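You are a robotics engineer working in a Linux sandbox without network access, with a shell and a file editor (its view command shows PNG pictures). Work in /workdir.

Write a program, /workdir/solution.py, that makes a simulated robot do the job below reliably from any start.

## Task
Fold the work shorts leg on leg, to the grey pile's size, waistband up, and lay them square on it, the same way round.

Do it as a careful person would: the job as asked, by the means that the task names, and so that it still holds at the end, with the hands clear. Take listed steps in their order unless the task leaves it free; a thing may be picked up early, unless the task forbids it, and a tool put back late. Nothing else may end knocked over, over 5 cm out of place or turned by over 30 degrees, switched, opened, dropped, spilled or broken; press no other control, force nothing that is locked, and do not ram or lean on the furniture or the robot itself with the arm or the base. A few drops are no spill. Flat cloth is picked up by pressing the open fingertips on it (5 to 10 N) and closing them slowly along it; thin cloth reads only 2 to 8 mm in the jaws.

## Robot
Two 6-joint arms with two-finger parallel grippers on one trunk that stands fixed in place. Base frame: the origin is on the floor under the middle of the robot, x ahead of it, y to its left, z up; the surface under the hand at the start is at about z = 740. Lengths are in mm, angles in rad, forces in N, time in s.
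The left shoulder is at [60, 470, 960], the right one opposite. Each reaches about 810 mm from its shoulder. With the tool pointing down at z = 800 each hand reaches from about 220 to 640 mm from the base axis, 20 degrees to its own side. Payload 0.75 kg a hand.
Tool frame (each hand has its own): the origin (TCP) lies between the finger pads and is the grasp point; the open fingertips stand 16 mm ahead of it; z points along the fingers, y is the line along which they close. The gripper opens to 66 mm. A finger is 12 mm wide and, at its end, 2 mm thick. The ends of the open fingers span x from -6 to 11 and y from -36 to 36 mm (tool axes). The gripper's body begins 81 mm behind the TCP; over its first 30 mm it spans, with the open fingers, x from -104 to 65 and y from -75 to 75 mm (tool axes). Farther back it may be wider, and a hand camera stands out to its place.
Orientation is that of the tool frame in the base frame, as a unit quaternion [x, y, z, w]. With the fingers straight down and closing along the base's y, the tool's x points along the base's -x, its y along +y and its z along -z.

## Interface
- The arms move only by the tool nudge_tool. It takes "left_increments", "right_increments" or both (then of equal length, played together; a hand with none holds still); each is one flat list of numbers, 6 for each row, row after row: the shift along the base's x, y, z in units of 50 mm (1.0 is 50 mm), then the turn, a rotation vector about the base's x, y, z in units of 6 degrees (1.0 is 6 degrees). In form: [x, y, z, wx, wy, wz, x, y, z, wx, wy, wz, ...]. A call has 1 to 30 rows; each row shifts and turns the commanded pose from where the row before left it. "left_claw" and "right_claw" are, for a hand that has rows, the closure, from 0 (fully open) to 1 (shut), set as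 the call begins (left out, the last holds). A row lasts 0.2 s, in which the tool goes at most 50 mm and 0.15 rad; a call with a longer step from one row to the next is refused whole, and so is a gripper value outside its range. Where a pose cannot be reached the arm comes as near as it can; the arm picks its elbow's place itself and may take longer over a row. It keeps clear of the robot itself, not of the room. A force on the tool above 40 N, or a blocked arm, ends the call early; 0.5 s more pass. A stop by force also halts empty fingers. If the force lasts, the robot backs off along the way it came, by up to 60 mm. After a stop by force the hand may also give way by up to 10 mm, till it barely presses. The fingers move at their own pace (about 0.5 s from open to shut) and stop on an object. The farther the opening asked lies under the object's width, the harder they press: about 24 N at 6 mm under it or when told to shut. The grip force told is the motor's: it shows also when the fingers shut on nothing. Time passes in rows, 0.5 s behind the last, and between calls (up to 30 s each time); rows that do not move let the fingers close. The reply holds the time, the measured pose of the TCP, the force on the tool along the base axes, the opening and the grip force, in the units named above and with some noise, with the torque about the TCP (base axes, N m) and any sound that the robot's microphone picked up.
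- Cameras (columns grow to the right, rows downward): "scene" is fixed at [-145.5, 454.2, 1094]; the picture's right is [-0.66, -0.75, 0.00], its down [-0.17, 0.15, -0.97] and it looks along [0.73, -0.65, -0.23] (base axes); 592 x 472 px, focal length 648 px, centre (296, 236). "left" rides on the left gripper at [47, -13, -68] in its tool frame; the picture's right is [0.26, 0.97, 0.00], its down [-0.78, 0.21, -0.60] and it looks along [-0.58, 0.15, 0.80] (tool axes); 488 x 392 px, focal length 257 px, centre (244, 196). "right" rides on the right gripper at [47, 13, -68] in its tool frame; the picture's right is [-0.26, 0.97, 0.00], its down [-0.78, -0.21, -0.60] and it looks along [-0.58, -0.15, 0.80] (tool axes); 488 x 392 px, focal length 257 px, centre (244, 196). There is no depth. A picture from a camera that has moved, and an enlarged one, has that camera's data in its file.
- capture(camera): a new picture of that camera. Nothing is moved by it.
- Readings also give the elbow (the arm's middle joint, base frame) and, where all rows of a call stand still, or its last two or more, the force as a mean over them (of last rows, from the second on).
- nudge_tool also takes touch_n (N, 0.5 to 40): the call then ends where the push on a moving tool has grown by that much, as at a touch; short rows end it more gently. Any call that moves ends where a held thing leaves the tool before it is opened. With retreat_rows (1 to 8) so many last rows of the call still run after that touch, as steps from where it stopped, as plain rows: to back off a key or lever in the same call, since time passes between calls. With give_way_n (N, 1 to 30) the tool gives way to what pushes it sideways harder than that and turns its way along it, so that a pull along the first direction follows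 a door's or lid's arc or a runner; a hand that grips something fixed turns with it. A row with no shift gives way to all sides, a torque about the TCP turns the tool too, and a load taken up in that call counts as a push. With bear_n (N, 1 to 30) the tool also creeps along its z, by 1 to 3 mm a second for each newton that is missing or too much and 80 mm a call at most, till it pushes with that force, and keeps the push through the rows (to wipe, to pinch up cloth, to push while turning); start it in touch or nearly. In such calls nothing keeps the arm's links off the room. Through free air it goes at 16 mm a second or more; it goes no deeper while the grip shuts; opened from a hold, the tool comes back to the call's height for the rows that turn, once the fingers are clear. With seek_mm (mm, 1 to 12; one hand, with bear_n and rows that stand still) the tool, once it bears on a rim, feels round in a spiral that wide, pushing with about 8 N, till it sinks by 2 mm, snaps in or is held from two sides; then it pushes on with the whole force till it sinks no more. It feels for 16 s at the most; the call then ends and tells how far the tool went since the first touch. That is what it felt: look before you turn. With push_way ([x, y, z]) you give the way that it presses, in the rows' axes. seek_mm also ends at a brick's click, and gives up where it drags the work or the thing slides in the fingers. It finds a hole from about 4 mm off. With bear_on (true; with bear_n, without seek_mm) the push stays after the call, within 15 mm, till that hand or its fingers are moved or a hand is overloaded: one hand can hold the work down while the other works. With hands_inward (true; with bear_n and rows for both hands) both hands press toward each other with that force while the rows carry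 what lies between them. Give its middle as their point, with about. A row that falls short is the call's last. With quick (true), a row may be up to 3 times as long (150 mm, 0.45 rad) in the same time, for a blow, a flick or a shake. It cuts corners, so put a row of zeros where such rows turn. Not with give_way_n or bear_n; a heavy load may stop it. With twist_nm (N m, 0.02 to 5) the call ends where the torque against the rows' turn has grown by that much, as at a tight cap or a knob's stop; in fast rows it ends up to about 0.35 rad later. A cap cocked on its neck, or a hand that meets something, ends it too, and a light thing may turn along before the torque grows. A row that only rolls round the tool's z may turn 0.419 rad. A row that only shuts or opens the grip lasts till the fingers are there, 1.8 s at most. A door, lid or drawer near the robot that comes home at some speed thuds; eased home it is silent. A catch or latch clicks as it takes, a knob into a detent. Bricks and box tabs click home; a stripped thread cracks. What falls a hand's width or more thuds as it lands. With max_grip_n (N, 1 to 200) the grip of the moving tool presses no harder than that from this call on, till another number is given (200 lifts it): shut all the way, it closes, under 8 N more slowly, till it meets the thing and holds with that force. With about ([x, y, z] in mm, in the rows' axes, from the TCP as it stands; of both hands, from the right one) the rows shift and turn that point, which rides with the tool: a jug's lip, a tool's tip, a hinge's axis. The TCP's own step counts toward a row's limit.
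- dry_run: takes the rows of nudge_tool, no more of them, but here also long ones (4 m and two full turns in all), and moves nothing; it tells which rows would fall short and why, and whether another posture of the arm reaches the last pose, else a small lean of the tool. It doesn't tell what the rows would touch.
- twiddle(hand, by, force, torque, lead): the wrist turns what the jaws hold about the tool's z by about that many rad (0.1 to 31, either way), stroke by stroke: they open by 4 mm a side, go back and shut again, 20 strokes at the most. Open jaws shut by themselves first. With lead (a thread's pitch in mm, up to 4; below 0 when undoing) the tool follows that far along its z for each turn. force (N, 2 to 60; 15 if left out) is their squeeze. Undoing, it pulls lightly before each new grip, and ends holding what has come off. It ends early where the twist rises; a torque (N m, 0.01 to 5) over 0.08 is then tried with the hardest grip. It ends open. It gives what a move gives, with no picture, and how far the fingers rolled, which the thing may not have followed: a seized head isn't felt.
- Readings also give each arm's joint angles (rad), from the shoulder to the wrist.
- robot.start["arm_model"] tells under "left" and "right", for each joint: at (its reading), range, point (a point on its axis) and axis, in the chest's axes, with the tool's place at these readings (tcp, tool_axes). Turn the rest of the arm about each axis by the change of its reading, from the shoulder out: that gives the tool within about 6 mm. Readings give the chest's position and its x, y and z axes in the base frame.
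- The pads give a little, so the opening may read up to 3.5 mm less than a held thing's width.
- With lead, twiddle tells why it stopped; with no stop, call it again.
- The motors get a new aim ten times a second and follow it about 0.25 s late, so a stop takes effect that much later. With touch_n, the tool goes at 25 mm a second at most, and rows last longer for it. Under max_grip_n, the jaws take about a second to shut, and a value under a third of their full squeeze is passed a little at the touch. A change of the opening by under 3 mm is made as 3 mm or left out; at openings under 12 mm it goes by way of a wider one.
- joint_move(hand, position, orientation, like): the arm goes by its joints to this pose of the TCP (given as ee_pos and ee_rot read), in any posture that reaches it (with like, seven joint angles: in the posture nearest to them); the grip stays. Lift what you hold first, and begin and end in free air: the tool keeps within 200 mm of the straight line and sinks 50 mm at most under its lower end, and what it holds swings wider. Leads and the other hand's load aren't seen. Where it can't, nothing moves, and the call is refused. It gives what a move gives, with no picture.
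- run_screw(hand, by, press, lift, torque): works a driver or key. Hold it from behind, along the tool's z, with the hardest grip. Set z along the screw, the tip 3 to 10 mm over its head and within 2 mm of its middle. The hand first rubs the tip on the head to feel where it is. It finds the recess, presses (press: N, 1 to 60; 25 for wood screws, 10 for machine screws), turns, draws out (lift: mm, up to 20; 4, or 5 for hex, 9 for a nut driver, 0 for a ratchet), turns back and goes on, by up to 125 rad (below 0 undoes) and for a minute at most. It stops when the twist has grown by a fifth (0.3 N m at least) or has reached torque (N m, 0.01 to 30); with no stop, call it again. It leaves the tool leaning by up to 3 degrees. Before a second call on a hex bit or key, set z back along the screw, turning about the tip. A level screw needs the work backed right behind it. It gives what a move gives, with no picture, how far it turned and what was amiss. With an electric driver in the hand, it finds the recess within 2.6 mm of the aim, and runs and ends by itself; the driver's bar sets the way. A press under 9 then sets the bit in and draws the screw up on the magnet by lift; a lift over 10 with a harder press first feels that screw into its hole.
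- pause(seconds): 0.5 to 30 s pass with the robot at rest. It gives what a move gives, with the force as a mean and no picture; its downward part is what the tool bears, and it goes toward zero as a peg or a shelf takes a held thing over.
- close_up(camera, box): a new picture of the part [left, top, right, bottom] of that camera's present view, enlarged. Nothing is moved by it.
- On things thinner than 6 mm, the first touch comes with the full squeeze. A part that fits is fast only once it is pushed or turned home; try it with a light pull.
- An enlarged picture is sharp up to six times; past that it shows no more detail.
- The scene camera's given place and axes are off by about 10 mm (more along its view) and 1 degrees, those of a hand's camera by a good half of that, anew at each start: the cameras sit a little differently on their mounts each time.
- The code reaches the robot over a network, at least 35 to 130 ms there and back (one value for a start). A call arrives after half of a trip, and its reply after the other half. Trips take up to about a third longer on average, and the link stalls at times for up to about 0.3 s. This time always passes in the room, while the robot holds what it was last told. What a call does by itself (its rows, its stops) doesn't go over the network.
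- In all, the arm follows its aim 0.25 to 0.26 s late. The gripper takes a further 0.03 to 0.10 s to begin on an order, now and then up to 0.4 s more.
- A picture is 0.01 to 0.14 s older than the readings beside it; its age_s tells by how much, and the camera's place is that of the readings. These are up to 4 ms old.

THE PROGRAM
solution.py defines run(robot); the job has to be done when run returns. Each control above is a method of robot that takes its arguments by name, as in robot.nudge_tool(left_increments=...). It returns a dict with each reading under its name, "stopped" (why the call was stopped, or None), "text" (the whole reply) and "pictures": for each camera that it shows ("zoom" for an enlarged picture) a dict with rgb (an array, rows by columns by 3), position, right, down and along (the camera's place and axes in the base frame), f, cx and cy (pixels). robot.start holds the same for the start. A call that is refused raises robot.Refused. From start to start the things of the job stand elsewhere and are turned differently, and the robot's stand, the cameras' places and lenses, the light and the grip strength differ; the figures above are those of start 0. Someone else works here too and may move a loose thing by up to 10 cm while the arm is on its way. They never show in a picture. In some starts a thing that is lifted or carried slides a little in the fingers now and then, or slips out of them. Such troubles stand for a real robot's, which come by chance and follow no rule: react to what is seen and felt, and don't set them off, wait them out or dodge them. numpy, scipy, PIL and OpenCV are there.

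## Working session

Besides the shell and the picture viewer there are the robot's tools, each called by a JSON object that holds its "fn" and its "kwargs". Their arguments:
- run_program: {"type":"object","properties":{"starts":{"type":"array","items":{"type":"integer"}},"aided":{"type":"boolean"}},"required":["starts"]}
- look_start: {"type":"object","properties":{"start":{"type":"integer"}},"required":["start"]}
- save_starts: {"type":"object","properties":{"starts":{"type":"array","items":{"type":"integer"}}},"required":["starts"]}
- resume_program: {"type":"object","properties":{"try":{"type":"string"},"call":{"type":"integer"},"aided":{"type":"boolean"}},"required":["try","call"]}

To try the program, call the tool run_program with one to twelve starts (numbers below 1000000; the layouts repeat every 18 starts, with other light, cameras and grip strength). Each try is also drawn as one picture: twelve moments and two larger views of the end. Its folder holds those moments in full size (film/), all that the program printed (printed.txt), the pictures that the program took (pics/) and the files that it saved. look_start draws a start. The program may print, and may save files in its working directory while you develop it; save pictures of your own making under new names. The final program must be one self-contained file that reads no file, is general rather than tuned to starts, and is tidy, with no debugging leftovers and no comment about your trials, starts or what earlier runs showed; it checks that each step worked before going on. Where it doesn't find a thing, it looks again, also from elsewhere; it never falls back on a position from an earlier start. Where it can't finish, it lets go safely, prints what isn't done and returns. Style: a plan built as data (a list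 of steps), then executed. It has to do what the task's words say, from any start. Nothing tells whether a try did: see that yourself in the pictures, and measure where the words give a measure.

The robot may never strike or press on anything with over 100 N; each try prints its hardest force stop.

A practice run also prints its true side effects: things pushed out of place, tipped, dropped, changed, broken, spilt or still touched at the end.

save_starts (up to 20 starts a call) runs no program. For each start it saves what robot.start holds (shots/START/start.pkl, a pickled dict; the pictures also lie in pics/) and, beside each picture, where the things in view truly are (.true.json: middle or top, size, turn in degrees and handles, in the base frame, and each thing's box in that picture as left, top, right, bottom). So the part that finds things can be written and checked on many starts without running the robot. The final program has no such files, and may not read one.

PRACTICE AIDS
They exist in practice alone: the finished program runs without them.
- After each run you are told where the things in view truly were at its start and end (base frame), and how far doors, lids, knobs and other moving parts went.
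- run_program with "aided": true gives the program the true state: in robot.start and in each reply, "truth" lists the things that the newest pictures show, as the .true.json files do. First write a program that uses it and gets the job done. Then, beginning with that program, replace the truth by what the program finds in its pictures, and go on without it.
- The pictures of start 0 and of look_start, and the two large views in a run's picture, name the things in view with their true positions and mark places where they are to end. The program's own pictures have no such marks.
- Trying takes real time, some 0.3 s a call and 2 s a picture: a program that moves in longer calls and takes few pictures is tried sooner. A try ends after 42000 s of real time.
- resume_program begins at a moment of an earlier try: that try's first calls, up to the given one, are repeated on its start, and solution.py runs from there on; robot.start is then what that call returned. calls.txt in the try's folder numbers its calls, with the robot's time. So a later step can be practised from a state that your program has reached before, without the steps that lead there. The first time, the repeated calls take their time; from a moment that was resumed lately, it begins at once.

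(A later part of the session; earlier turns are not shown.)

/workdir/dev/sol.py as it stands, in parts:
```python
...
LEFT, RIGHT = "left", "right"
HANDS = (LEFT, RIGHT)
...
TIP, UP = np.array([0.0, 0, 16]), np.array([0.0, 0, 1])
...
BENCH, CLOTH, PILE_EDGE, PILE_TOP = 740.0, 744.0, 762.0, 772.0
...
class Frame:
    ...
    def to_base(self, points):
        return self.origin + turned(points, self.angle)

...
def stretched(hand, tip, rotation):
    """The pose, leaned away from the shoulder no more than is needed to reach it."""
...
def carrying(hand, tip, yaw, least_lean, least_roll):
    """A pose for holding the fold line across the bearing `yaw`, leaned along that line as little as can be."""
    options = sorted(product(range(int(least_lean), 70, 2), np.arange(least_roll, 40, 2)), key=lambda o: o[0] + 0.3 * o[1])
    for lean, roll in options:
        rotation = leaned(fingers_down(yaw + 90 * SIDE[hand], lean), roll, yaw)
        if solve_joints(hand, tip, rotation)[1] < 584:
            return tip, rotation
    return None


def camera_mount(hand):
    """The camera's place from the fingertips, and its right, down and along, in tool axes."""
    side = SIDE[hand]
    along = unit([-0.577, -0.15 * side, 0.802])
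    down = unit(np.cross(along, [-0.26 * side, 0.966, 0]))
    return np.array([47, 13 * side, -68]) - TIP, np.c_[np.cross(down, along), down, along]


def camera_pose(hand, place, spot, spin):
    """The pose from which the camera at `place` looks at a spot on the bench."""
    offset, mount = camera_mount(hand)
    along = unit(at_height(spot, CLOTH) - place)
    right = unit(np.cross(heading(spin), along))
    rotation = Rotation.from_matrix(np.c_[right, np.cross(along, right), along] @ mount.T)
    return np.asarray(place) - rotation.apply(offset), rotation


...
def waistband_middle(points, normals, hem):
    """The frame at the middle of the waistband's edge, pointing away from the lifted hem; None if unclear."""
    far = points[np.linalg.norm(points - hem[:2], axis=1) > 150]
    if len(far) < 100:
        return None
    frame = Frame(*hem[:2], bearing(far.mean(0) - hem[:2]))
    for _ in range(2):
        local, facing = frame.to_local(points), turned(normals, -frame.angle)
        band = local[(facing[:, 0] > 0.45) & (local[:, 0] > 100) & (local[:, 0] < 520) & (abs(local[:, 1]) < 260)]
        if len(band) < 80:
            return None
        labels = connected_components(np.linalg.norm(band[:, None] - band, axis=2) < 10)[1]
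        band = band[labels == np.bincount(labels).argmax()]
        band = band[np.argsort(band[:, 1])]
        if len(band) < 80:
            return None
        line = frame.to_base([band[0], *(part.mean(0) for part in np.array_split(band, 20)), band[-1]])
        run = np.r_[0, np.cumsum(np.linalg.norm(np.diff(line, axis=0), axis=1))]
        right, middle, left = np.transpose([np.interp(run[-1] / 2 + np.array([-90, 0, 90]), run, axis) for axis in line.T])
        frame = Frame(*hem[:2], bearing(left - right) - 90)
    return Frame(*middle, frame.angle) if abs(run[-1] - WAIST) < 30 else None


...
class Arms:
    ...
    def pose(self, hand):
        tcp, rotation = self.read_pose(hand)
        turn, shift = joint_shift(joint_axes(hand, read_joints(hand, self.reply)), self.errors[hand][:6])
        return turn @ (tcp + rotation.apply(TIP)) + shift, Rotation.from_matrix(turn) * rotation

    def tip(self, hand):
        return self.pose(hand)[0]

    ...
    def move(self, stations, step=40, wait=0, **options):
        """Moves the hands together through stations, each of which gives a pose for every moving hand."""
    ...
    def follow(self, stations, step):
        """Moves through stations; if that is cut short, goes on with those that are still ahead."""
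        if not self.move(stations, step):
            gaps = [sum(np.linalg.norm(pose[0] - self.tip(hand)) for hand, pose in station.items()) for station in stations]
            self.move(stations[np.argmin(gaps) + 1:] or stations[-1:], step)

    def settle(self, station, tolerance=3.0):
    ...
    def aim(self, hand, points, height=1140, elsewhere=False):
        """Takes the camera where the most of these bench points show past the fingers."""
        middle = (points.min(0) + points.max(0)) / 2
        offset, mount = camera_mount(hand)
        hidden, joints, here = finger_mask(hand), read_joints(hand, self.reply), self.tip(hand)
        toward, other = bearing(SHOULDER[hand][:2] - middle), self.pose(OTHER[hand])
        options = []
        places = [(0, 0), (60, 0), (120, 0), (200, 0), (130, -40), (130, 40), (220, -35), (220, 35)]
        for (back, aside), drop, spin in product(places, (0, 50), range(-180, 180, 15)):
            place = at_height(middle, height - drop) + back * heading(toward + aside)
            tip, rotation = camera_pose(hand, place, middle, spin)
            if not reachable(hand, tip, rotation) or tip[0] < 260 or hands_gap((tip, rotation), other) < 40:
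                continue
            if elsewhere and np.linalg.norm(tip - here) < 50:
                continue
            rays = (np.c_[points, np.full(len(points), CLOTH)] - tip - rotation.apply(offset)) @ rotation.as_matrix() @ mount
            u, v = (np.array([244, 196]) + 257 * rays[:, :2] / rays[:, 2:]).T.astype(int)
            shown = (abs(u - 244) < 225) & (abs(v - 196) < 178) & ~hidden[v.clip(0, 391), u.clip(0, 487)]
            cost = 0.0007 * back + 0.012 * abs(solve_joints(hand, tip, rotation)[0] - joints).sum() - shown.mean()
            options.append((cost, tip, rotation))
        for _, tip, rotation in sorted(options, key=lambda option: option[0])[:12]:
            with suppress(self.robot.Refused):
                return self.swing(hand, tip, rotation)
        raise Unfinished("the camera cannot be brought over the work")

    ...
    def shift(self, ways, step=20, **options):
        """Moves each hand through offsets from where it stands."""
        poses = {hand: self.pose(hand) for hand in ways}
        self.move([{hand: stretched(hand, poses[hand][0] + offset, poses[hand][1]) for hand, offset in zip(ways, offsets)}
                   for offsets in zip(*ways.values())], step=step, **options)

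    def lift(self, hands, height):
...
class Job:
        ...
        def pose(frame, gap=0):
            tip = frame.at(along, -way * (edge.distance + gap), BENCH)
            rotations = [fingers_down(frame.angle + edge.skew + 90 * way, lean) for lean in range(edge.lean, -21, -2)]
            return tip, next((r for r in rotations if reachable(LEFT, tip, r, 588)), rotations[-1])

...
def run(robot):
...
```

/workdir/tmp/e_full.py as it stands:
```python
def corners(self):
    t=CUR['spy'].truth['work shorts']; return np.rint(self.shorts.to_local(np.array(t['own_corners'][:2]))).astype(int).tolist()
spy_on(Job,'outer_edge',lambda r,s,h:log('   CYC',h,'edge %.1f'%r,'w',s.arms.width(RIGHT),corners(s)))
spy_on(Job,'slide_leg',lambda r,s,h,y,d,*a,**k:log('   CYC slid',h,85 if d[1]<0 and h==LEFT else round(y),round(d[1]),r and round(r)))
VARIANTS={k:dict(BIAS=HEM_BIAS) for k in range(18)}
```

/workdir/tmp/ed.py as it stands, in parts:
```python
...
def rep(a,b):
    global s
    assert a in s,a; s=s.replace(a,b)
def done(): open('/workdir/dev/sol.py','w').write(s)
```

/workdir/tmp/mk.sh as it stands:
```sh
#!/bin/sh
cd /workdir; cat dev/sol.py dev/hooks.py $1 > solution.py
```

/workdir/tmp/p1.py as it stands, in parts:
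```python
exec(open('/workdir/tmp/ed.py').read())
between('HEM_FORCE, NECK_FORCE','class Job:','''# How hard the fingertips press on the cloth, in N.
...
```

```bash
cd /workdir; sed -n 801,1200p dev/sol.py
```

```text
                for place, spot, spin in SURVEY_VIEWS[hand]:
                    poses = (camera_pose(hand, place, spot, spin + change) for change in sorted(range(-90, 91, 10), key=abs))
                    arms.swing(hand, *next(pose for pose in poses if reachable(hand, *pose, 590)))
                    views.append(arms.snap(hand))
                arms.tints[hand] = wood_tint([view for view in views if view.hand == hand])
                if hand == RIGHT:
                    arms.rest(RIGHT)
            errors, self.shorts, agreement = calibrate(views, arms.tints)
            if min(agreement) > 0.4:
                arms.errors = errors
                return
        raise Unfinished("the open shorts were not found")

    def find_pile(self):
        """Finds the pile beside the shorts and chooses the berth where both hands can load it."""
        self.pile = self.arms.locate(LEFT, PILE, Frame(*self.shorts.to_base([210, 490]), 0))[0]
        self.home = self.pile
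        self.berth = best_goal(self.pile, berths(0))

    def slide_leg(self, hand, y, way, force, sight=None):
        """Presses on a leg near the hem, at y, and slides it along a way. Returns how far to the left, or None."""
        arms, shorts = self.arms, self.shorts
        rotation = fingers_down(shorts.angle, -10)
        if not arms.lower({hand: (shorts.at(45, y), rotation)}, sight):
            return None
        return arms.slide(hand, [[(shorts.at(45 + way[0], y + way[1]), rotation)]], force) @ shorts.left

    def leg_edges(self, hand, span, *wanted):
        """Where lengthwise edges of the legs lie in a span from the hem. Each is asked for by its facing and rough y."""
        arms, shorts = self.arms, self.shorts
        spots = shorts.to_base([(x, y + sign * dy) for sign, y in wanted for x in (20, 120, 260) for dy in (-70, -20, 30, 120)])
        for height in (1080, 1130, 1050):
            arms.aim(hand, spots, height, elsewhere=True)
            edges = arms.edges(hand, OPEN_SHORTS)
            places = [edge_place(shorts, edges, 1, sign, span, y) for sign, y in wanted]
            if None not in places:
                return places
        raise Unfinished("the legs cannot be made out")

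    def outer_edge(self, hand):
        """How far from the middle line the outer edge of the leg on the hand's side lies."""
        return abs(self.leg_edges(hand, (15, 115), (-SIDE[hand], -SIDE[hand] * 260))[0])

    def close_legs(self, right=-LEG_GAP / 2, left=LEG_GAP / 2):
        """Slides the left leg over until its inner edge meets the right leg's."""
        for _ in range(3):
            slid = self.slide_leg(LEFT, left + 54, (0, right - left - 9), LEG_FORCE, (OPEN_SHORTS, self.shorts))
            if slid is not None:
                break
            self.shorts = self.arms.locate(LEFT, OPEN_SHORTS, self.shorts)[0]
        if slid is None or left + slid > right + 8:
            raise Unfinished("the legs could not be brought together")
        self.junction = self.shorts.at(43, (right + left + slid) / 2 + HEM_BIAS)

    def spread_legs(self):
        """Swings both legs out flat again after a pinch has rucked them up. Returns their inner edges."""
        for hand in (RIGHT, LEFT):
            edge, out = self.outer_edge(hand), -SIDE[hand]
            if edge < LEG_EDGE - 6:
                self.slide_leg(hand, out * (edge - 90), (LEG_EDGE - edge) * np.array([0.4, out]), LEG_FORCE)
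            self.arms.rest(hand)
        return self.leg_edges(LEFT, (25, 65), (1, -35), (-1, 35))

    def pinch_hem(self):
        """Pinches both legs where they meet. The left one is caught if it stays drawn in after a tug at it."""
        arms = self.arms
        for attempt, least in enumerate(DRAWN_IN):
            if attempt:
                self.close_legs(*self.spread_legs())
            closed = self.outer_edge(LEFT)
            station = {RIGHT: (self.junction, fingers_down(self.shorts.angle - 8, -18))}
            if not arms.lower(station):
                raise Unfinished("the hem is out of reach")
            arms.pinch([RIGHT], HEM_FORCE)
            arms.pick_up([RIGHT])
            self.slide_leg(LEFT, 165, (0, TUG), TUG_FORCE)
            arms.tighten([RIGHT])
            if arms.width(RIGHT) > HEM_BITE and closed - self.outer_edge(LEFT) > least:
                return
            arms.unpinch(station, HEM_FORCE)
        raise Unfinished("the two legs could not be pinched together")

    def lift_hem(self):
        """Lifts the hem, which draws the waistband within the left hand's reach."""
        arms = self.arms
        arms.rest(LEFT)
        within_reach = SHOULDER[LEFT][0] + np.sqrt(690 ** 2 - (SHOULDER[LEFT][1] - self.shorts.origin[1]) ** 2)
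        height = np.clip(980 + (555 - within_reach) / 1.17, 940, 1030)
        high = {RIGHT: stretched(RIGHT, (235, max(self.junction[1], 20), height), leaned(fingers_down(0), 15, 90))}
        arms.move([{RIGHT: (at_height(self.junction, 840), arms.pose(RIGHT)[1])}, high], step=25)
        arms.settle(high, 8)
        self.check_hold([RIGHT], "the hem")

    def check_hold(self, hands, what):
        if any(self.arms.width(hand) < 1.5 for hand in hands):
            raise Unfinished(f"{what} slipped out of the fingers")

    def find_waistband(self):
        arms = self.arms
        hem = arms.tip(RIGHT)
        guess = Frame(hem[0] + 325, self.shorts.origin[1], 0)
        ends = [(x, y) for x in (-110, -60, -10) for y in (-220, -180, 180, 220)] + [(-30, 0), (30, 0)]
        for height in (1120, 1170, 1080, 1140):
            arms.aim(LEFT, guess.to_base(ends), height, elsewhere=True)
            for _ in range(3):
                neck = waistband_middle(*arms.edges(LEFT, OPEN_SHORTS), hem)
                if neck is None:
                    break
                excess = level_distance(neck.origin, SHOULDER[LEFT]) - 706
                if excess < 0 or arms.tip(RIGHT)[2] > 1060:
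                    return neck
                arms.lift([RIGHT], min(excess + 20, 60))
        raise Unfinished("the waistband was not found")

    def pinch_waistband(self):
        """Pinches the front and the back of the waistband in their middle with the left hand."""
        arms = self.arms
        for claw, depth in ((0.25, 30), (0.0, 36), (0.0, 42)):
            neck = self.find_waistband()
            point = neck.at(-depth, 0)
            arms.shift({RIGHT: [np.array([25, 0, -25])]})
            for skew in (0, -12, -24, -36):
                rotation = level_grip(LEFT, point, neck.angle + skew, skews=range(0, -31, -5))
                if rotation is not None and arms.lower({LEFT: (point, rotation)}, claw=claw):
                    break
            else:
                raise Unfinished("the waistband is out of reach")
            arms.pinch([LEFT], NECK_FORCE)
            arms.pick_up([LEFT])
            self.check_hold([RIGHT], "the hem")
            if arms.width(LEFT) > NECK_BITE:
                return
            arms.move([{LEFT: (point + [0, 0, 8], rotation)}], step=15)
            arms.hold([LEFT], 2, claw=0)
            arms.lift([LEFT], 100)
            arms.shift({RIGHT: [np.array([-25, 0, 25])]})
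        raise Unfinished("the waistband could not be pinched")

    def lay_leg_on_leg(self):
        """Lets the halves hang back to back and lays them down sideways, outer edge first."""
        arms = self.arms
        pile = self.pile.to_base(PILE.points)
        for angle in LAY_ANGLE - np.arange(5):
            line = Frame(249, -22 + 0.3 * self.shorts.origin[1], angle + 7)
            if np.linalg.norm(pile - line.to_base([RIDGE, 0]), axis=1).min() > 55:
                break
        travel = heading(angle + 104)
        ends = {RIGHT: line.at(0, 0, BENCH), LEFT: line.at(RIDGE, 0, BENCH)}

        def station(number):
            tips = {hand: ends[hand] - travel * SIDE_LAY[hand][number][0] + UP * SIDE_LAY[hand][number][1]
                    for hand in HANDS}
            return {RIGHT: stretched(RIGHT, tips[RIGHT], fingers_down(line.angle, -3 * number)),
                    LEFT: stretched(LEFT, tips[LEFT], leaned(fingers_down(line.angle - 10), 30, bearing(-travel)))}

        neck, hanging = arms.tip(LEFT), station(0)
        raised = {LEFT: stretched(LEFT, at_height(neck, 980), fingers_down(8)),
                  RIGHT: stretched(RIGHT, (260, neck[1] - 170, 1045), fingers_down(20))}
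        waist_high = {hand: stretched(hand, hanging[hand][0] + offset, hanging[hand][1])
                      for hand, offset in ((LEFT, [0, 0, 135] - 30 * line.ahead), (RIGHT, [0, 0, -20] - 20 * line.ahead))}
        arms.move([raised, waist_high], step=22, wait=3)
        arms.tighten(HANDS)
        arms.move([hanging], step=22)
        arms.settle(hanging, 8)
        arms.hold(HANDS, 4)
        self.check_hold(HANDS, "the shorts")
        arms.follow([station(number) for number in range(1, 5)], step=16)
        arms.move([station(5)], step=12)
        arms.hold(HANDS, 2, claw=0.6)
        arms.shift({RIGHT: [heading(angle + 62) * 28], LEFT: [travel * 22 + [0, 0, 26]]}, step=15)
        arms.shift({RIGHT: [np.array([10, 10, 120])], LEFT: [np.array([0, 0, 100])]})
        arms.hold(HANDS, 1, claw=0)
        arms.rest(LEFT)
        self.shorts, _ = arms.locate(RIGHT, HALVED_SHORTS, Frame.through((40, -70), line.origin, angle))

    def parking_place(self):
        """The nearest place for the halved shorts that is clear of the pile's berth and of other things."""
        arms, line = self.arms, Frame(*self.berth.origin, PARK_ANGLE)
        aside = clearance(line, self.berth) - 20
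        places = [Frame(*line.to_base([ahead, aside]), PARK_ANGLE) for ahead in range(-300, -80, 4)]
        places = [place for place in places if 568 < level_distance(place.at(215, -243), SHOULDER[RIGHT]) < 612]
        arms.aim(RIGHT, places[0].to_base(list(product((-20, 40, 200), (-150, -250, -340)))), 1080)
        clutter = arms.clutter(RIGHT)

        def covered(place):
            return (abs(place.to_local(clutter) - (146, -225)) < (154, 115)).all(1).sum() // 5

        return min(places, key=covered)

    def make_room(self):
        """Slides the halved shorts out of the pile's berth; a short stroke back takes out the bend that this makes."""
        arms, place = self.arms, self.parking_place()

        def turn_missed(contact):
            middle = (self.shorts.angle + place.angle) / 2
            way = turned(place.to_base(contact) - self.shorts.to_base(contact), -middle)
            arm = np.subtract(contact, (228, -142))
            turn = np.degrees((arm[0] * way[1] - arm[1] * way[0]) / (165 ** 2 + arm @ arm))
            return abs(self.shorts.angle + turn - place.angle)

        for _ in range(3):
            contact = min(((x, -215) for x in range(100, 301, 5)), key=turn_missed)
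            start, end = self.shorts.at(*contact, CLOTH + 3), place.at(*contact, CLOTH + 3)
            points = [*np.linspace(start, end - OVERSHOOT * place.left, 4), end + 3 * place.left]
            yaws = [*np.linspace(self.shorts.angle, place.angle, 4), place.angle]
            path = [(point, level_grip(RIGHT, point, yaw, range(10, 56, 2))) for point, yaw in zip(points, yaws)]
            if any(rotation is None for _, rotation in path):
                break
            if arms.lower({RIGHT: path[0]}, (HALVED_SHORTS, self.shorts)):
                arms.slide(RIGHT, [path[1:-1], path[-1:]], TOW_FORCE)
            self.shorts, _ = arms.locate(RIGHT, HALVED_SHORTS, place)
            if clearance(self.shorts, self.berth) > 4:
                return
        raise Unfinished("there is no room for the pile beside the shorts")

    def push(self, frames, offsets):
        """Pushes the pile through frames with the left hand's open fingertips, which glide on the bench."""
        arms = self.arms
        way = int(np.sign(frames[-1].origin[1] - frames[0].origin[1]))
        edge = PUSHED_EDGE[way]
        along = np.clip((offsets.min() + offsets.max()) / 2 - 5, edge.least, edge.most)

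        def pose(frame, gap=0):
            tip = frame.at(along, -way * (edge.distance + gap), BENCH)
            rotations = [fingers_down(frame.angle + edge.skew + 90 * way, lean) for lean in range(edge.lean, -21, -2)]
            return tip, next((r for r in rotations if reachable(LEFT, tip, r, 588)), rotations[-1])

        if arms.lower({LEFT: pose(frames[0], gap=22)}, (PILE, self.pile) if self.top is PILE else None):
            arms.slide(LEFT, [[pose(frame) for frame in frames]], 2, frames[-1].left * -way * 15)
        else:
            arms.lift([LEFT], 100)

    def push_pile(self, goals):
        """Pushes the pile in stages toward the best of some goals, each of which has a cost, and looks after each."""
        way = int(np.sign(goals[0][0].origin[1] - self.pile.origin[1]))
        for _ in range(5):
            pile = self.pile
            nearest = min((goal for goal, _ in goals),
                          key=lambda goal: abs(goal.to_local(pile.origin)[0]) + 2 * abs(goal.angle - pile.angle))
            distance = way * pile.to_local(nearest.origin)[1]
            if distance < 16:
                break
            straight = Frame(*pile.to_base(turned([0, way * distance], PUSHED_EDGE[way].slant)), pile.angle)
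            frames, offsets = push_path(pile, best_goal(pile, goals) if distance > 75 else straight)
            count = 5 if distance > 220 or distance > 150 and np.ptp(offsets) > 56 else 9
            self.push(frames[:count], offsets[:count])
            seen = self.arms.locate(LEFT, self.top, frames[count - 1], views=1)[0]
            self.pile = Frame(*seen.to_base(self.seat.origin), seen.angle + self.seat.angle)

    def fetch_pile(self):
        """Slides the pile to its berth."""
        arms, berth = self.arms, self.berth
        arms.rest(RIGHT)
        self.home = self.pile = arms.locate(LEFT, PILE, self.pile)[0]
        goals = [goal for goal in berths(berth.angle) if clearance(self.shorts, goal[0]) > 2]
        self.push_pile(goals)
        if np.linalg.norm(self.pile.origin - berth.origin) > 60:
            raise Unfinished("the pile did not reach the middle of the bench")

    def fold_station(self, depth):
        """Looks at the halved shorts and gives the poses for pinching both ends of the second fold line."""
        shorts, edges = self.arms.locate(RIGHT, HALVED_SHORTS, self.shorts)

        def edge(axis, sign, span, expected):
            place = edge_place(shorts, edges, axis, sign, span, expected)
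            return expected if place is None else place

        fold = edge(0, 1, (-150, -20), LENGTH) - FOLDED_LENGTH
        seam, outer = edge(1, 1, (fold, fold + 90), 0), edge(1, -1, (fold - 20, fold + 45), -283)
        self.shorts, self.fold = shorts, Frame(*shorts.to_base([fold, seam]), shorts.angle + FOLD_SLANT)
        self.grips = {LEFT: -SEAM_DEPTH, RIGHT: outer + depth - seam}
        station = {}
        for hand, leans in ((RIGHT, range(PICK_LEAN, 0, -2)), (LEFT, range(18, 50, 2))):
            point, yaw = self.fold.at(0, self.grips[hand], CLOTH + 4), self.fold.angle + 90 * SIDE[hand]
            station[hand] = point, level_grip(hand, point, yaw, leans, range(0, -39 * SIDE[hand], -2 * SIDE[hand]))
            if station[hand][1] is None:
                raise Unfinished("the fold line is out of reach")
            self.skews[hand] = wrapped(bearing(station[hand][1].apply([0, 1, 0])) - 90 - yaw)
        return station

    def pinch_fold_line(self):
        """Pinches both plies at both ends of the second fold line."""
        arms = self.arms
        for depth in EDGE_DEPTHS:
            arms.rest(LEFT)
            station = self.fold_station(depth)
            if arms.lower(station, (HALVED_SHORTS, self.shorts)):
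                arms.pinch(HANDS, FOLD_FORCE)
                arms.pick_up(HANDS)
                if all(arms.width(hand) > FOLD_BITE for hand in HANDS):
                    return
                arms.unpinch(station, FOLD_FORCE)
        raise Unfinished("the fold line could not be pinched")

    def lay_on_pile(self):
        """Lifts the shorts by the fold line and drapes them on the pile, waistband first."""
        arms, pile = self.arms, self.pile
        drop = FOLDED_LENGTH - HALF_OPENING

        def station(frame, x, z, aside=0, roll=0, leans=(0, 24)):
            for short in range(0, 60, 4):
                poses = {hand: carrying(hand, frame.at(x, SEAM_AT + self.grips[hand] - aside - short, z),
                                        frame.angle + self.skews[hand], lean, roll) for hand, lean in zip(HANDS, leans)}
                if poses[RIGHT] and poses[LEFT]:
                    return poses
            raise Unfinished("the pile is out of reach")

        def laying(height, behind=0, aside=0):
            return station(pile, WAIST_AT - drop + height + behind, PILE_TOP + LAY_HEIGHT + height, aside,
                           LAY_ROLL * (1 - height / drop))

        here = Frame.through((0, SEAM_AT + self.grips[LEFT]), arms.tip(LEFT), self.fold.angle)
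        hanging = laying(drop + 12, LAY_PATH[0][1] - 12, LAY_PATH[0][2])
        arms.move([station(here, 0, z, leans=(18, 30)) for z in (900, PILE_TOP + drop + 45)], step=25)
        arms.tighten(HANDS)
        arms.move([hanging], step=20)
        arms.settle(hanging, 5)
        # A taut fold line holds the hands together and splays what hangs from it, so it is given some slack.
        strain = self.grips[LEFT] - self.grips[RIGHT] - np.linalg.norm(arms.tip(LEFT) - arms.tip(RIGHT))
        self.grips[RIGHT] += np.clip(1.5 * (strain - 2), 0, 10)
        arms.hold(HANDS, 6)
        self.check_hold(HANDS, "the shorts")
        arms.follow([laying(*waypoint) for waypoint in LAY_PATH], step=14)
        arms.move([laying(0)], step=10)
        arms.settle(laying(0), 5)
        arms.hold(HANDS, 2, claw=0.7)
        back = -pile.ahead * 28
        arms.shift({hand: [back + [0, 0, 8], back + [0, 0, 130]] for hand in HANDS}, step=14)
        arms.hold(HANDS, 1, claw=0)
        arms.rest(RIGHT)

    def inspect_stack(self):
        """Measures how the folded shorts lie on the pile."""
        shorts, edges = self.arms.locate(LEFT, FOLDED_SHORTS, self.pile)
        points = edges[0][FOLDED_SHORTS.match(shorts, *edges, 40)[1]]
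        self.top, self.seat = FOLDED_SHORTS, Frame(*shorts.to_local(self.pile.origin), self.pile.angle - shorts.angle)
        overhang = np.percentile((abs(self.pile.to_local(points)) - PILE_HALF_SIZE).max(1), 97)
        if overhang > 20 or np.linalg.norm(self.seat.origin) > 25 or abs(self.seat.angle) > 8:
            print("Not done: the shorts lie on the pile, but not square within its edges.")

    def return_pile(self):
        """Slides the loaded pile back to where it stood, but clear of the robot and of the bench's edge."""
        home = self.home
        goals = [(Frame(*(home.origin + (dx, -4)), home.angle + turn), 2 * abs(dx + 3) + abs(turn))
                 for dx in range(-19, 38, 4) for turn in range(-16, 17, 2)]
        self.push_pile([goal for goal in goals if rearmost(goal[0]) > PLATFORM_CLEAR])
        if np.linalg.norm(self.pile.origin - home.origin) > 45:
            raise Unfinished("the pile is not back in its place")

    def give_up(self):
        """Lets go of the shorts and, if the pile has been moved, slides it back."""
        if self.pile is not self.home:
            self.withdraw()
            with suppress(Unfinished, self.arms.robot.Refused):
                self.return_pile()

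    def withdraw(self):
        """Sets down anything held and takes both hands clear."""
        arms = self.arms
        holding = [hand for hand in HANDS if arms.width(hand) < 20]
        if holding:
            height = max(0, min(arms.tip(hand)[2] for hand in holding) - 850)
            arms.shift({hand: [-height * UP] for hand in holding})
        arms.hold(HANDS, 3, claw=0)
        for hand in HANDS:
            with suppress(arms.robot.Refused):
                arms.rest(hand)


PLAN = [
    ("find the shorts", Job.survey),
    ("find the pile", Job.find_pile),
    ("bring the legs together", Job.close_legs),
    ("take the hem", Job.pinch_hem),
    ("lift the hem", Job.lift_hem),
    ("take the waistband", Job.pinch_waistband),
    ("lay leg on leg", Job.lay_leg_on_leg),
    ("make room for the pile", Job.make_room),
    ("fetch the pile", Job.fetch_pile),
    ("take the second fold line", Job.pinch_fold_line),
    ("lay the shorts on the pile", Job.lay_on_pile),
    ("check the stack", Job.inspect_stack),
    ("put the pile back", Job.return_pile),
]


def run(robot):
    job = Job(robot)
    for number, (_, step) in enumerate(PLAN):
        try:
            step(job)
        except (Unfinished, robot.Refused) as trouble:
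            print(f"Stopped: {trouble}. Not done:", "; ".join(name for name, _ in PLAN[number:]))
            job.give_up()
            break
    job.withdraw()
```

```bash
cd /workdir; cp dev/sol.py dev/sol_pre057.py; cat tmp/ed.py; awk 'length>120{print NR": "length}' dev/sol.py
python3 - <<'E'
exec(open('/workdir/tmp/ed.py').read())
rep('''    options = sorted(product(range(int(least_lean), 70, 2), np.arange(least_roll, 40, 2)), key=lambda o: o[0] + 0.3 * o[1])
    for lean, roll in options:
''','''    options = product(range(int(least_lean), 70, 2), np.arange(least_roll, 40, 2))
    for lean, roll in sorted(options, key=lambda o: o[0] + 0.3 * o[1]):
''')
rep('''        right, middle, left = np.transpose([np.interp(run[-1] / 2 + np.array([-90, 0, 90]), run, axis) for axis in line.T])
''','''        marks = run[-1] / 2 + np.array([-90, 0, 90])
        right, middle, left = np.transpose([np.interp(marks, run, axis) for axis in line.T])
''')
rep('''            gaps = [sum(np.linalg.norm(pose[0] - self.tip(hand)) for hand, pose in station.items()) for station in stations]
''','''            gaps = [sum(np.linalg.norm(pose[0] - self.tip(hand)) for hand, pose in station.items())
                    for station in stations]
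''')
rep('''            rays = (np.c_[points, np.full(len(points), CLOTH)] - tip - rotation.apply(offset)) @ rotation.as_matrix() @ mount
''','''            rays = (np.c_[points, np.full(len(points), CLOTH)] - place) @ rotation.as_matrix() @ mount
''')
rep('''        offset, mount = camera_mount(hand)
        hidden, joints''','''        mount = camera_mount(hand)[1]
        hidden, joints''')
rep('''        self.move([{hand: stretched(hand, poses[hand][0] + offset, poses[hand][1]) for hand, offset in zip(ways, offsets)}
                   for offsets in zip(*ways.values())], step=step, **options)
''','''        stations = [{hand: stretched(hand, poses[hand][0] + offset, poses[hand][1])
                     for hand, offset in zip(ways, offsets)} for offsets in zip(*ways.values())]
        self.move(stations, step=step, **options)
''')
rep('''                    poses = (camera_pose(hand, place, spot, spin + change) for change in sorted(range(-90, 91, 10), key=abs))
''','''                    changes = sorted(range(-90, 91, 10), key=abs)
                    poses = (camera_pose(hand, place, spot, spin + change) for change in changes)
''')
rep('''        spots = shorts.to_base([(x, y + sign * dy) for sign, y in wanted for x in (20, 120, 260) for dy in (-70, -20, 30, 120)])
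''','''        spots = shorts.to_base([(x, y + sign * dy) for sign, y in wanted
                                for x in (20, 120, 260) for dy in (-70, -20, 30, 120)])
''')
rep('''        waist_high = {hand: stretched(hand, hanging[hand][0] + offset, hanging[hand][1])
                      for hand, offset in ((LEFT, [0, 0, 135] - 30 * line.ahead), (RIGHT, [0, 0, -20] - 20 * line.ahead))}
''','''        offsets = {LEFT: 135 * UP - 30 * line.ahead, RIGHT: -20 * UP - 20 * line.ahead}
        waist_high = {hand: stretched(hand, hanging[hand][0] + offsets[hand], hanging[hand][1]) for hand in HANDS}
''')
done()
E
awk 'length>120{print NR": "$0}' dev/sol.py
```

```text
s=open('/workdir/dev/sol.py').read()
def between(a,b,new):
    global s
    i=s.index(a); j=s.index(b,i); s=s[:i]+new+s[j:]
def rep(a,b):
    global s
    assert a in s,a; s=s.replace(a,b)
def done(): open('/workdir/dev/sol.py','w').write(s)
222: 123
476: 123
546: 124
603: 125
687: 122
802: 125
829: 121
831: 128
960: 122
833:         """Where lengthwise edges of the legs lie in a span from the hem. Each is asked for by its facing and rough y."""
```

```bash
cd /workdir; python3 - <<'E'
exec(open('/workdir/tmp/ed.py').read())
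rep('''"""Where lengthwise edges of the legs lie in a span from the hem. Each is asked for by its facing and rough y."""''','''"""Where lengthwise edges of the legs lie in a span from the hem; each is given by its facing and rough y."""''')
done()
E
awk 'length>120{print NR": "$0}' dev/sol.py; tmp/mk.sh tmp/e_full.py; timeout 550 python3 dev/mock2.py 1 6 12 2>&1 | cut -c1-170 | tail -40
```

```text
start 1
  call 62: hands near 15 [529.5   6.9 864.8] [260.2  15.7 961.8]
  call 63: hands near 20 [529.7   6.7 834.9] [260.2  15.7 961.8]
  call 139: right table [ 565.9 -253.4  756.6] 737.0
  call 140: right table [ 565.9 -253.4  756.6] 737.0
  call 141: right table [ 565.9 -253.4  756.6] 737.0
  call 142: right table [ 565.9 -253.4  756.6] 737.0
  time 312 calls 181
   BERTH (393,475,3.1) (399,147,2.0)
start 6
  call 144: right table [ 569.9 -261.2  756.6] 737.0
  call 145: right table [ 569.9 -261.2  756.6] 737.0
  call 146: right table [ 569.9 -261.2  756.6] 737.0
  call 147: right table [ 569.9 -261.2  756.6] 737.0
  time 336 calls 195
   BERTH (335,609,2.1) (389,134,8.0)
start 12
  call 60: hands near 27 [476.5 -19.6 865.6] [ 260.1   15.8 1005.7]
  call 137: right table [ 570.8 -260.5  756.6] 737.0
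  call 138: right table [ 570.8 -260.5  756.6] 737.0
  call 139: right table [ 570.8 -260.5  756.6] 737.0
  call 140: right table [ 570.8 -260.5  756.6] 737.0
  time 310 calls 179
   BERTH (374,436,-3.0) (389,134,8.0)
```

```bash
cd /workdir; cp dev/sol.py dev/sol_057.py; cp dev/sol.py solution.py; python3 -c "import ast;ast.parse(open('solution.py').read())"; grep -n "truth\|open(" solution.py; cat tmp/fin.py
```

```text
"""fin.py RUNDIR...: last view of every stack + final numbers"""
import sys,re,ast; sys.path.insert(0,'/workdir/tmp')
from pv import *
ims=[]
for d in sys.argv[1:]:
    L=open(d+'/log.txt').read(); R=[c for c in caps(d) if c['cam']=='left' and c['step'] in('inspect_stack','return_pile') and pileframe(c)]
    if not R: print(d,'incomplete',re.findall('FAIL.*',L)); continue
    c=R[-1]; P=pileframe(c); t=T(c,'work shorts')[0]; p=P.to_local(np.array(t['corners']+t['own_corners']+[t['neck']])); lo,hi=p.min(0),p.max(0)
    h=np.array(ast.literal_eval(re.search(r'piles (\[\(.*\])',L).group(1))); e=np.array(ast.literal_eval(re.findall(r'piles (\[\(.*\])',L)[-1]))
    bad=[n for n,ok in (('x-',-154<=lo[0]<=-114),('x+',114<=hi[0]<=154),('y-',-173.5<=lo[1]<=-133.5),('y+',133.5<=hi[1]<=173.5),('len',abs(hi[0]-lo[0]-278)<=25),('wid',abs(hi[1]-lo[1]-317)<=25)) if not ok]
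    print(d[5:],'x %.0f %.0f y %.0f %.0f size %.0f %.0f top %.0f'%(lo[0],hi[0],lo[1],hi[1],*(hi-lo),t['top_z']),'pile moved',(e-h[:len(e)]).tolist() if len(h)>=len(e) else (e[0]-h[0]).tolist(),'rear %.0f'%rearmost(P),bad,re.findall('FAIL.*',L),open(d+'/printed.txt').read().strip()[:80])
    ims.append(top(c,P,788,(-185,185,-200,200),1.0))
save(ims,4)
```

{"fn": "run_program", "kwargs": {"starts": [234,235,236,237,238,239,240,241,242,243,244,245]}}

```text
start 234: the program ran to its end; ended at 319 s after 191 calls; force stops 0; side effects: none; picture: runs/057_start234/film.png
truly, at the start (base frame, mm): work shorts middle [423.0, 0.0, 743.0], its own corners (two of the hem, then the upper outer ends) [[185.0, -317.0, 746.0], [185.0, 317.0, 746.0], [665.0, 198.0, 747.0], [664.0, -195.0, 750.0]], the middle of its top edge [665.0, 0.0, 743.0], 100% lying open; scrap tray middle [280.0, -420.0, 756.0], turned -90.0 degrees; folded shorts middle [407.0, 490.0, 764.0], turned -92.0 degrees
truly, at the end (base frame, mm): work shorts middle [394.0, 509.0, 783.0], its own corners (two of the hem, then the upper outer ends) [[484.0, 355.0, 774.0], [522.0, 388.0, 779.0], [541.0, 462.0, 772.0], [540.0, 456.0, 797.0]], the middle of its top edge [523.0, 647.0, 794.0], 30% lying open; folded shorts middle [405.0, 490.0, 764.0], turned -82.0 degrees; scrap tray middle [280.0, -420.0, 756.0], turned -90.0 degrees; folded shorts middle [400.0, 488.0, 748.0], turned -83.0 degrees; worn gear middle [305.0, -560.0, 782.0], turned -90.0 degrees; ratchet cover middle [305.0, -573.0, 780.0], turned -90.0 degrees; worn pawl middle [305.0, -592.0, 778.0], turned -90.0 degrees; new gear middle [500.0, -530.0, 765.0], turned -70.0 degrees; new pawl middle [469.0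, -619.0, 761.0], turned -55.0 degrees

start 235: the program ran to its end; ended at 313 s after 196 calls; force stops 0; side effects: none; picture: runs/057_start235/film.png
truly, at the start (base frame, mm): work shorts middle [423.0, 0.0, 743.0], its own corners (two of the hem, then the upper outer ends) [[185.0, -317.0, 746.0], [185.0, 317.0, 746.0], [665.0, 198.0, 747.0], [664.0, -195.0, 750.0]], the middle of its top edge [665.0, 0.0, 743.0], 100% lying open; folded shorts middle [393.0, 475.0, 764.0], turned -87.0 degrees; scrap tray middle [280.0, -420.0, 756.0], turned -90.0 degrees; folded shorts middle [387.0, 480.0, 748.0], turned -90.0 degrees
truly, at the end (base frame, mm): work shorts middle [376.0, 503.0, 786.0], its own corners (two of the hem, then the upper outer ends) [[481.0, 347.0, 774.0], [524.0, 411.0, 784.0], [527.0, 480.0, 774.0], [534.0, 473.0, 791.0]], the middle of its top edge [488.0, 660.0, 791.0], 31% lying open; folded shorts middle [393.0, 484.0, 764.0], turned -74.0 degrees; scrap tray middle [280.0, -420.0, 756.0], turned -90.0 degrees; worn gear middle [305.0, -560.0, 782.0], turned -90.0 degrees; ratchet cover middle [305.0, -573.0, 780.0], turned -90.0 degrees; worn pawl middle [305.0, -592.0, 778.0], turned -90.0 degrees; new gear middle [500.0, -530.0, 765.0], turned -70.0 degrees; new pawl middle [469.0, -619.0, 761.0], turned -55.0 degrees

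start 236: the program ran to its end; ended at 340 s after 201 calls; force stops 0; side effects: none; picture: runs/057_start236/film.png
truly, at the start (base frame, mm): work shorts middle [423.0, 0.0, 743.0], its own corners (two of the hem, then the upper outer ends) [[185.0, -317.0, 746.0], [185.0, 317.0, 746.0], [665.0, 198.0, 747.0], [664.0, -195.0, 750.0]], the middle of its top edge [665.0, 0.0, 743.0], 100% lying open; scrap tray middle [280.0, -420.0, 756.0], turned -90.0 degrees; folded shorts middle [434.0, 474.0, 764.0], turned -89.0 degrees; folded shorts middle [428.0, 479.0, 748.0], turned -92.0 degrees; new gear middle [500.0, -530.0, 765.0], turned -70.0 degrees
truly, at the end (base frame, mm): work shorts middle [415.0, 505.0, 783.0], its own corners (two of the hem, then the upper outer ends) [[485.0, 334.0, 772.0], [545.0, 378.0, 786.0], [578.0, 505.0, 773.0], [576.0, 487.0, 789.0]], the middle of its top edge [520.0, 673.0, 793.0], 32% lying open; scrap tray middle [280.0, -420.0, 756.0], turned -90.0 degrees; folded shorts middle [440.0, 487.0, 764.0], turned -74.0 degrees; folded shorts middle [435.0, 485.0, 748.0], turned -74.0 degrees; worn gear middle [305.0, -560.0, 782.0], turned -90.0 degrees; ratchet cover middle [305.0, -573.0, 780.0], turned -90.0 degrees; worn pawl middle [305.0, -592.0, 778.0], turned -90.0 degrees; new gear middle [500.0, -530.0, 765.0], turned -70.0 degrees

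start 237: the program ran to its end; ended at 324 s after 190 calls; force stops 0; side effects: none; picture: runs/057_start237/film.png
truly, at the start (base frame, mm): work shorts middle [423.0, 50.0, 743.0], its own corners (two of the hem, then the upper outer ends) [[185.0, -267.0, 746.0], [185.0, 367.0, 746.0], [665.0, 248.0, 747.0], [664.0, -145.0, 750.0]], the middle of its top edge [665.0, 50.0, 743.0], 100% lying open; folded shorts middle [353.0, 539.0, 764.0], turned -94.0 degrees; folded shorts middle [348.0, 545.0, 748.0], turned -97.0 degrees; scrap tray middle [280.0, -370.0, 756.0], turned -90.0 degrees
truly, at the end (base frame, mm): work shorts middle [346.0, 564.0, 782.0], its own corners (two of the hem, then the upper outer ends) [[426.0, 395.0, 775.0], [459.0, 417.0, 785.0], [499.0, 520.0, 773.0], [498.0, 523.0, 791.0]], the middle of its top edge [474.0, 714.0, 781.0], 31% lying open; folded shorts middle [365.0, 540.0, 764.0], turned -82.0 degrees; worn gear middle [305.0, -510.0, 782.0], turned -90.0 degrees; ratchet cover middle [305.0, -523.0, 780.0], turned -90.0 degrees; scrap tray middle [280.0, -370.0, 756.0], turned -90.0 degrees; folded shorts middle [362.0, 538.0, 748.0], turned -83.0 degrees; worn pawl middle [305.0, -542.0, 778.0], turned -90.0 degrees; new gear middle [500.0, -480.0, 765.0], turned -70.0 degrees; new pawl middle [469.0, -569.0, 761.0], turned -55.0 degrees; leaflet middle [708.0, -570.0, 873.0], turned -90.0 degrees

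start 238: the program ran to its end; ended at 324 s after 203 calls; force stops 0; side effects: none; picture: runs/057_start238/film.png
truly, at the start (base frame, mm): work shorts middle [473.0, 50.0, 743.0], its own corners (two of the hem, then the upper outer ends) [[235.0, -267.0, 746.0], [235.0, 367.0, 746.0], [715.0, 248.0, 747.0], [714.0, -145.0, 750.0]], the middle of its top edge [715.0, 50.0, 743.0], 100% lying open; scrap tray middle [330.0, -370.0, 756.0], turned -90.0 degrees; folded shorts middle [501.0, 531.0, 764.0], turned -90.0 degrees; folded shorts middle [495.0, 536.0, 748.0], turned -92.0 degrees
truly, at the end (base frame, mm): work shorts middle [461.0, 552.0, 784.0], its own corners (two of the hem, then the upper outer ends) [[512.0, 373.0, 772.0], [550.0, 396.0, 783.0], [630.0, 541.0, 773.0], [629.0, 545.0, 801.0]], the middle of its top edge [581.0, 730.0, 778.0], 31% lying open; worn gear middle [355.0, -510.0, 782.0], turned -90.0 degrees; ratchet cover middle [355.0, -523.0, 780.0], turned -90.0 degrees; scrap tray middle [330.0, -370.0, 756.0], turned -90.0 degrees; worn pawl middle [355.0, -542.0, 778.0], turned -90.0 degrees; folded shorts middle [501.0, 529.0, 764.0], turned -79.0 degrees; folded shorts middle [493.0, 527.0, 748.0], turned -80.0 degrees; new gear middle [550.0, -480.0, 765.0], turned -70.0 degrees; new pawl middle [519.0, -569.0, 761.0], turned -55.0 degrees

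start 239: the program ran to its end; ended at 329 s after 195 calls; force stops 0; side effects: none; picture: runs/057_start239/film.png
truly, at the start (base frame, mm): work shorts middle [473.0, 50.0, 743.0], its own corners (two of the hem, then the upper outer ends) [[235.0, -267.0, 746.0], [235.0, 367.0, 746.0], [715.0, 248.0, 747.0], [714.0, -145.0, 750.0]], the middle of its top edge [715.0, 50.0, 743.0], 100% lying open; scrap tray middle [330.0, -370.0, 756.0], turned -90.0 degrees; folded shorts middle [402.0, 530.0, 764.0], turned -87.0 degrees; folded shorts middle [396.0, 536.0, 748.0], turned -89.0 degrees
truly, at the end (base frame, mm): work shorts middle [391.0, 566.0, 783.0], its own corners (two of the hem, then the upper outer ends) [[517.0, 415.0, 780.0], [539.0, 462.0, 772.0], [540.0, 559.0, 774.0], [541.0, 547.0, 787.0]], the middle of its top edge [480.0, 730.0, 797.0], 31% lying open; worn gear middle [355.0, -510.0, 782.0], turned -90.0 degrees; ratchet cover middle [355.0, -523.0, 780.0], turned -90.0 degrees; scrap tray middle [330.0, -370.0, 756.0], turned -90.0 degrees; folded shorts middle [404.0, 538.0, 764.0], turned -74.0 degrees; worn pawl middle [355.0, -542.0, 778.0], turned -90.0 degrees; folded shorts middle [400.0, 536.0, 748.0], turned -73.0 degrees; new gear middle [550.0, -480.0, 765.0], turned -70.0 degrees; new pawl middle [519.0, -569.0, 761.0], turned -55.0 degrees

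start 240: the program ran to its end; ended at 341 s after 209 calls; force stops 0; side effects: none; picture: runs/057_start240/film.png
truly, at the start (base frame, mm): work shorts middle [423.0, 100.0, 743.0], its own corners (two of the hem, then the upper outer ends) [[185.0, -217.0, 746.0], [185.0, 417.0, 746.0], [665.0, 298.0, 747.0], [664.0, -95.0, 750.0]], the middle of its top edge [665.0, 100.0, 743.0], 100% lying open; scrap tray middle [280.0, -320.0, 756.0], turned -90.0 degrees
truly, at the end (base frame, mm): work shorts middle [352.0, 632.0, 783.0], its own corners (two of the hem, then the upper outer ends) [[415.0, 457.0, 776.0], [464.0, 500.0, 784.0], [499.0, 580.0, 773.0], [503.0, 576.0, 799.0]], the middle of its top edge [495.0, 770.0, 787.0], 32% lying open; ratchet cover middle [305.0, -473.0, 780.0], turned -90.0 degrees; worn gear middle [305.0, -460.0, 782.0], turned -90.0 degrees; worn pawl middle [305.0, -492.0, 778.0], turned -90.0 degrees; scrap tray middle [280.0, -320.0, 756.0], turned -90.0 degrees; folded shorts middle [372.0, 607.0, 764.0], turned -86.0 degrees; folded shorts middle [368.0, 607.0, 748.0], turned -86.0 degrees; new gear middle [500.0, -430.0, 765.0], turned -70.0 degrees; new pawl middle [469.0, -519.0, 761.0], turned -55.0 degrees; leaflet middle [724.0, -521.0, 873.0], turned -94.0 degrees

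start 241: the program ran to its end; ended at 329 s after 191 calls; force stops 0; side effects: none; picture: runs/057_start241/film.png
truly, at the start (base frame, mm): work shorts middle [473.0, -50.0, 743.0], its own corners (two of the hem, then the upper outer ends) [[235.0, -367.0, 746.0], [235.0, 267.0, 746.0], [715.0, 148.0, 747.0], [714.0, -245.0, 750.0]], the middle of its top edge [715.0, -50.0, 743.0], 100% lying open; scrap tray middle [330.0, -470.0, 756.0], turned -90.0 degrees; folded shorts middle [415.0, 436.0, 764.0], turned -84.0 degrees; folded shorts middle [408.0, 441.0, 748.0], turned -86.0 degrees
truly, at the end (base frame, mm): work shorts middle [407.0, 455.0, 782.0], its own corners (two of the hem, then the upper outer ends) [[507.0, 292.0, 777.0], [544.0, 344.0, 781.0], [567.0, 438.0, 775.0], [562.0, 441.0, 794.0]], the middle of its top edge [509.0, 621.0, 785.0], 31% lying open; folded shorts middle [426.0, 437.0, 764.0], turned -73.0 degrees; scrap tray middle [330.0, -470.0, 756.0], turned -90.0 degrees; folded shorts middle [421.0, 433.0, 748.0], turned -74.0 degrees; worn gear middle [355.0, -610.0, 782.0], turned -90.0 degrees; ratchet cover middle [355.0, -623.0, 780.0], turned -90.0 degrees; worn pawl middle [355.0, -642.0, 778.0], turned -90.0 degrees; new gear middle [550.0, -580.0, 765.0], turned -70.0 degrees

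start 242: the program ran to its end; ended at 324 s after 192 calls; force stops 0; side effects: none; picture: runs/057_start242/film.png
truly, at the start (base frame, mm): work shorts middle [423.0, 0.0, 743.0], its own corners (two of the hem, then the upper outer ends) [[185.0, -317.0, 746.0], [185.0, 317.0, 746.0], [665.0, 198.0, 747.0], [664.0, -195.0, 750.0]], the middle of its top edge [665.0, 0.0, 743.0], 100% lying open; folded shorts middle [341.0, 487.0, 764.0], turned -87.0 degrees; scrap tray middle [280.0, -420.0, 756.0], turned -90.0 degrees
truly, at the end (base frame, mm): work shorts middle [353.0, 522.0, 783.0], its own corners (two of the hem, then the upper outer ends) [[444.0, 365.0, 777.0], [493.0, 406.0, 785.0], [511.0, 487.0, 773.0], [510.0, 501.0, 792.0]], the middle of its top edge [468.0, 680.0, 776.0], 31% lying open; folded shorts middle [378.0, 491.0, 764.0], turned -77.0 degrees; scrap tray middle [280.0, -420.0, 756.0], turned -90.0 degrees; folded shorts middle [372.0, 489.0, 748.0], turned -77.0 degrees; worn gear middle [305.0, -560.0, 782.0], turned -90.0 degrees; ratchet cover middle [305.0, -573.0, 780.0], turned -90.0 degrees; worn pawl middle [305.0, -592.0, 778.0], turned -90.0 degrees; new gear middle [500.0, -530.0, 765.0], turned -70.0 degrees

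start 243: the program ran to its end; ended at 319 s after 196 calls; force stops 0; side effects: none; picture: runs/057_start243/film.png
truly, at the start (base frame, mm): work shorts middle [473.0, -50.0, 743.0], its own corners (two of the hem, then the upper outer ends) [[235.0, -367.0, 746.0], [235.0, 267.0, 746.0], [715.0, 148.0, 747.0], [714.0, -245.0, 750.0]], the middle of its top edge [715.0, -50.0, 743.0], 100% lying open; scrap tray middle [330.0, -470.0, 756.0], turned -90.0 degrees; folded shorts middle [382.0, 453.0, 764.0], turned -88.0 degrees; folded shorts middle [375.0, 458.0, 748.0], turned -91.0 degrees
truly, at the end (base frame, mm): work shorts middle [367.0, 488.0, 782.0], its own corners (two of the hem, then the upper outer ends) [[475.0, 334.0, 783.0], [509.0, 389.0, 785.0], [523.0, 473.0, 772.0], [524.0, 457.0, 785.0]], the middle of its top edge [476.0, 643.0, 794.0], 31% lying open; folded shorts middle [383.0, 463.0, 764.0], turned -73.0 degrees; folded shorts middle [379.0, 459.0, 748.0], turned -74.0 degrees; scrap tray middle [330.0, -470.0, 756.0], turned -90.0 degrees; worn gear middle [355.0, -610.0, 782.0], turned -90.0 degrees; ratchet cover middle [355.0, -623.0, 780.0], turned -90.0 degrees; worn pawl middle [355.0, -642.0, 778.0], turned -90.0 degrees; new gear middle [550.0, -580.0, 765.0], turned -70.0 degrees

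start 244: the program ran to its end; ended at 316 s after 192 calls; force stops 0; side effects: none; picture: runs/057_start244/film.png
truly, at the start (base frame, mm): work shorts middle [423.0, 0.0, 743.0], its own corners (two of the hem, then the upper outer ends) [[185.0, -317.0, 746.0], [185.0, 317.0, 746.0], [665.0, 198.0, 747.0], [664.0, -195.0, 750.0]], the middle of its top edge [665.0, 0.0, 743.0], 100% lying open; folded shorts middle [370.0, 495.0, 764.0], turned -94.0 degrees; folded shorts middle [364.0, 501.0, 748.0], turned -97.0 degrees; scrap tray middle [280.0, -420.0, 756.0], turned -90.0 degrees
truly, at the end (base frame, mm): work shorts middle [358.0, 525.0, 783.0], its own corners (two of the hem, then the upper outer ends) [[426.0, 350.0, 775.0], [476.0, 400.0, 781.0], [519.0, 497.0, 773.0], [510.0, 474.0, 780.0]], the middle of its top edge [491.0, 665.0, 802.0], 32% lying open; folded shorts middle [368.0, 497.0, 764.0], turned -81.0 degrees; folded shorts middle [364.0, 495.0, 748.0], turned -81.0 degrees; scrap tray middle [280.0, -420.0, 756.0], turned -90.0 degrees; worn gear middle [305.0, -560.0, 782.0], turned -90.0 degrees; ratchet cover middle [305.0, -573.0, 780.0], turned -90.0 degrees; worn pawl middle [305.0, -592.0, 778.0], turned -90.0 degrees; new gear middle [500.0, -530.0, 765.0], turned -70.0 degrees; new pawl middle [469.0, -619.0, 761.0], turned -55.0 degrees

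start 245: the program ran to its end; ended at 320 s after 187 calls; force stops 0; side effects: none; picture: runs/057_start245/film.png
truly, at the start (base frame, mm): work shorts middle [423.0, 0.0, 743.0], its own corners (two of the hem, then the upper outer ends) [[185.0, -317.0, 746.0], [185.0, 317.0, 746.0], [665.0, 198.0, 747.0], [664.0, -195.0, 750.0]], the middle of its top edge [665.0, 0.0, 743.0], 100% lying open; scrap tray middle [280.0, -420.0, 756.0], turned -90.0 degrees
truly, at the end (base frame, mm): work shorts middle [349.0, 531.0, 782.0], its own corners (two of the hem, then the upper outer ends) [[430.0, 356.0, 779.0], [470.0, 414.0, 786.0], [514.0, 529.0, 773.0], [510.0, 493.0, 781.0]], the middle of its top edge [469.0, 683.0, 796.0], 32% lying open; folded shorts middle [364.0, 507.0, 764.0], turned -77.0 degrees; scrap tray middle [280.0, -420.0, 756.0], turned -90.0 degrees; folded shorts middle [361.0, 504.0, 748.0], turned -78.0 degrees; worn gear middle [305.0, -560.0, 782.0], turned -90.0 degrees; ratchet cover middle [305.0, -573.0, 780.0], turned -90.0 degrees; worn pawl middle [305.0, -592.0, 778.0], turned -90.0 degrees; new gear middle [500.0, -530.0, 765.0], turned -70.0 degrees; new pawl middle [469.0, -619.0, 761.0], turned -55.0 degrees
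```

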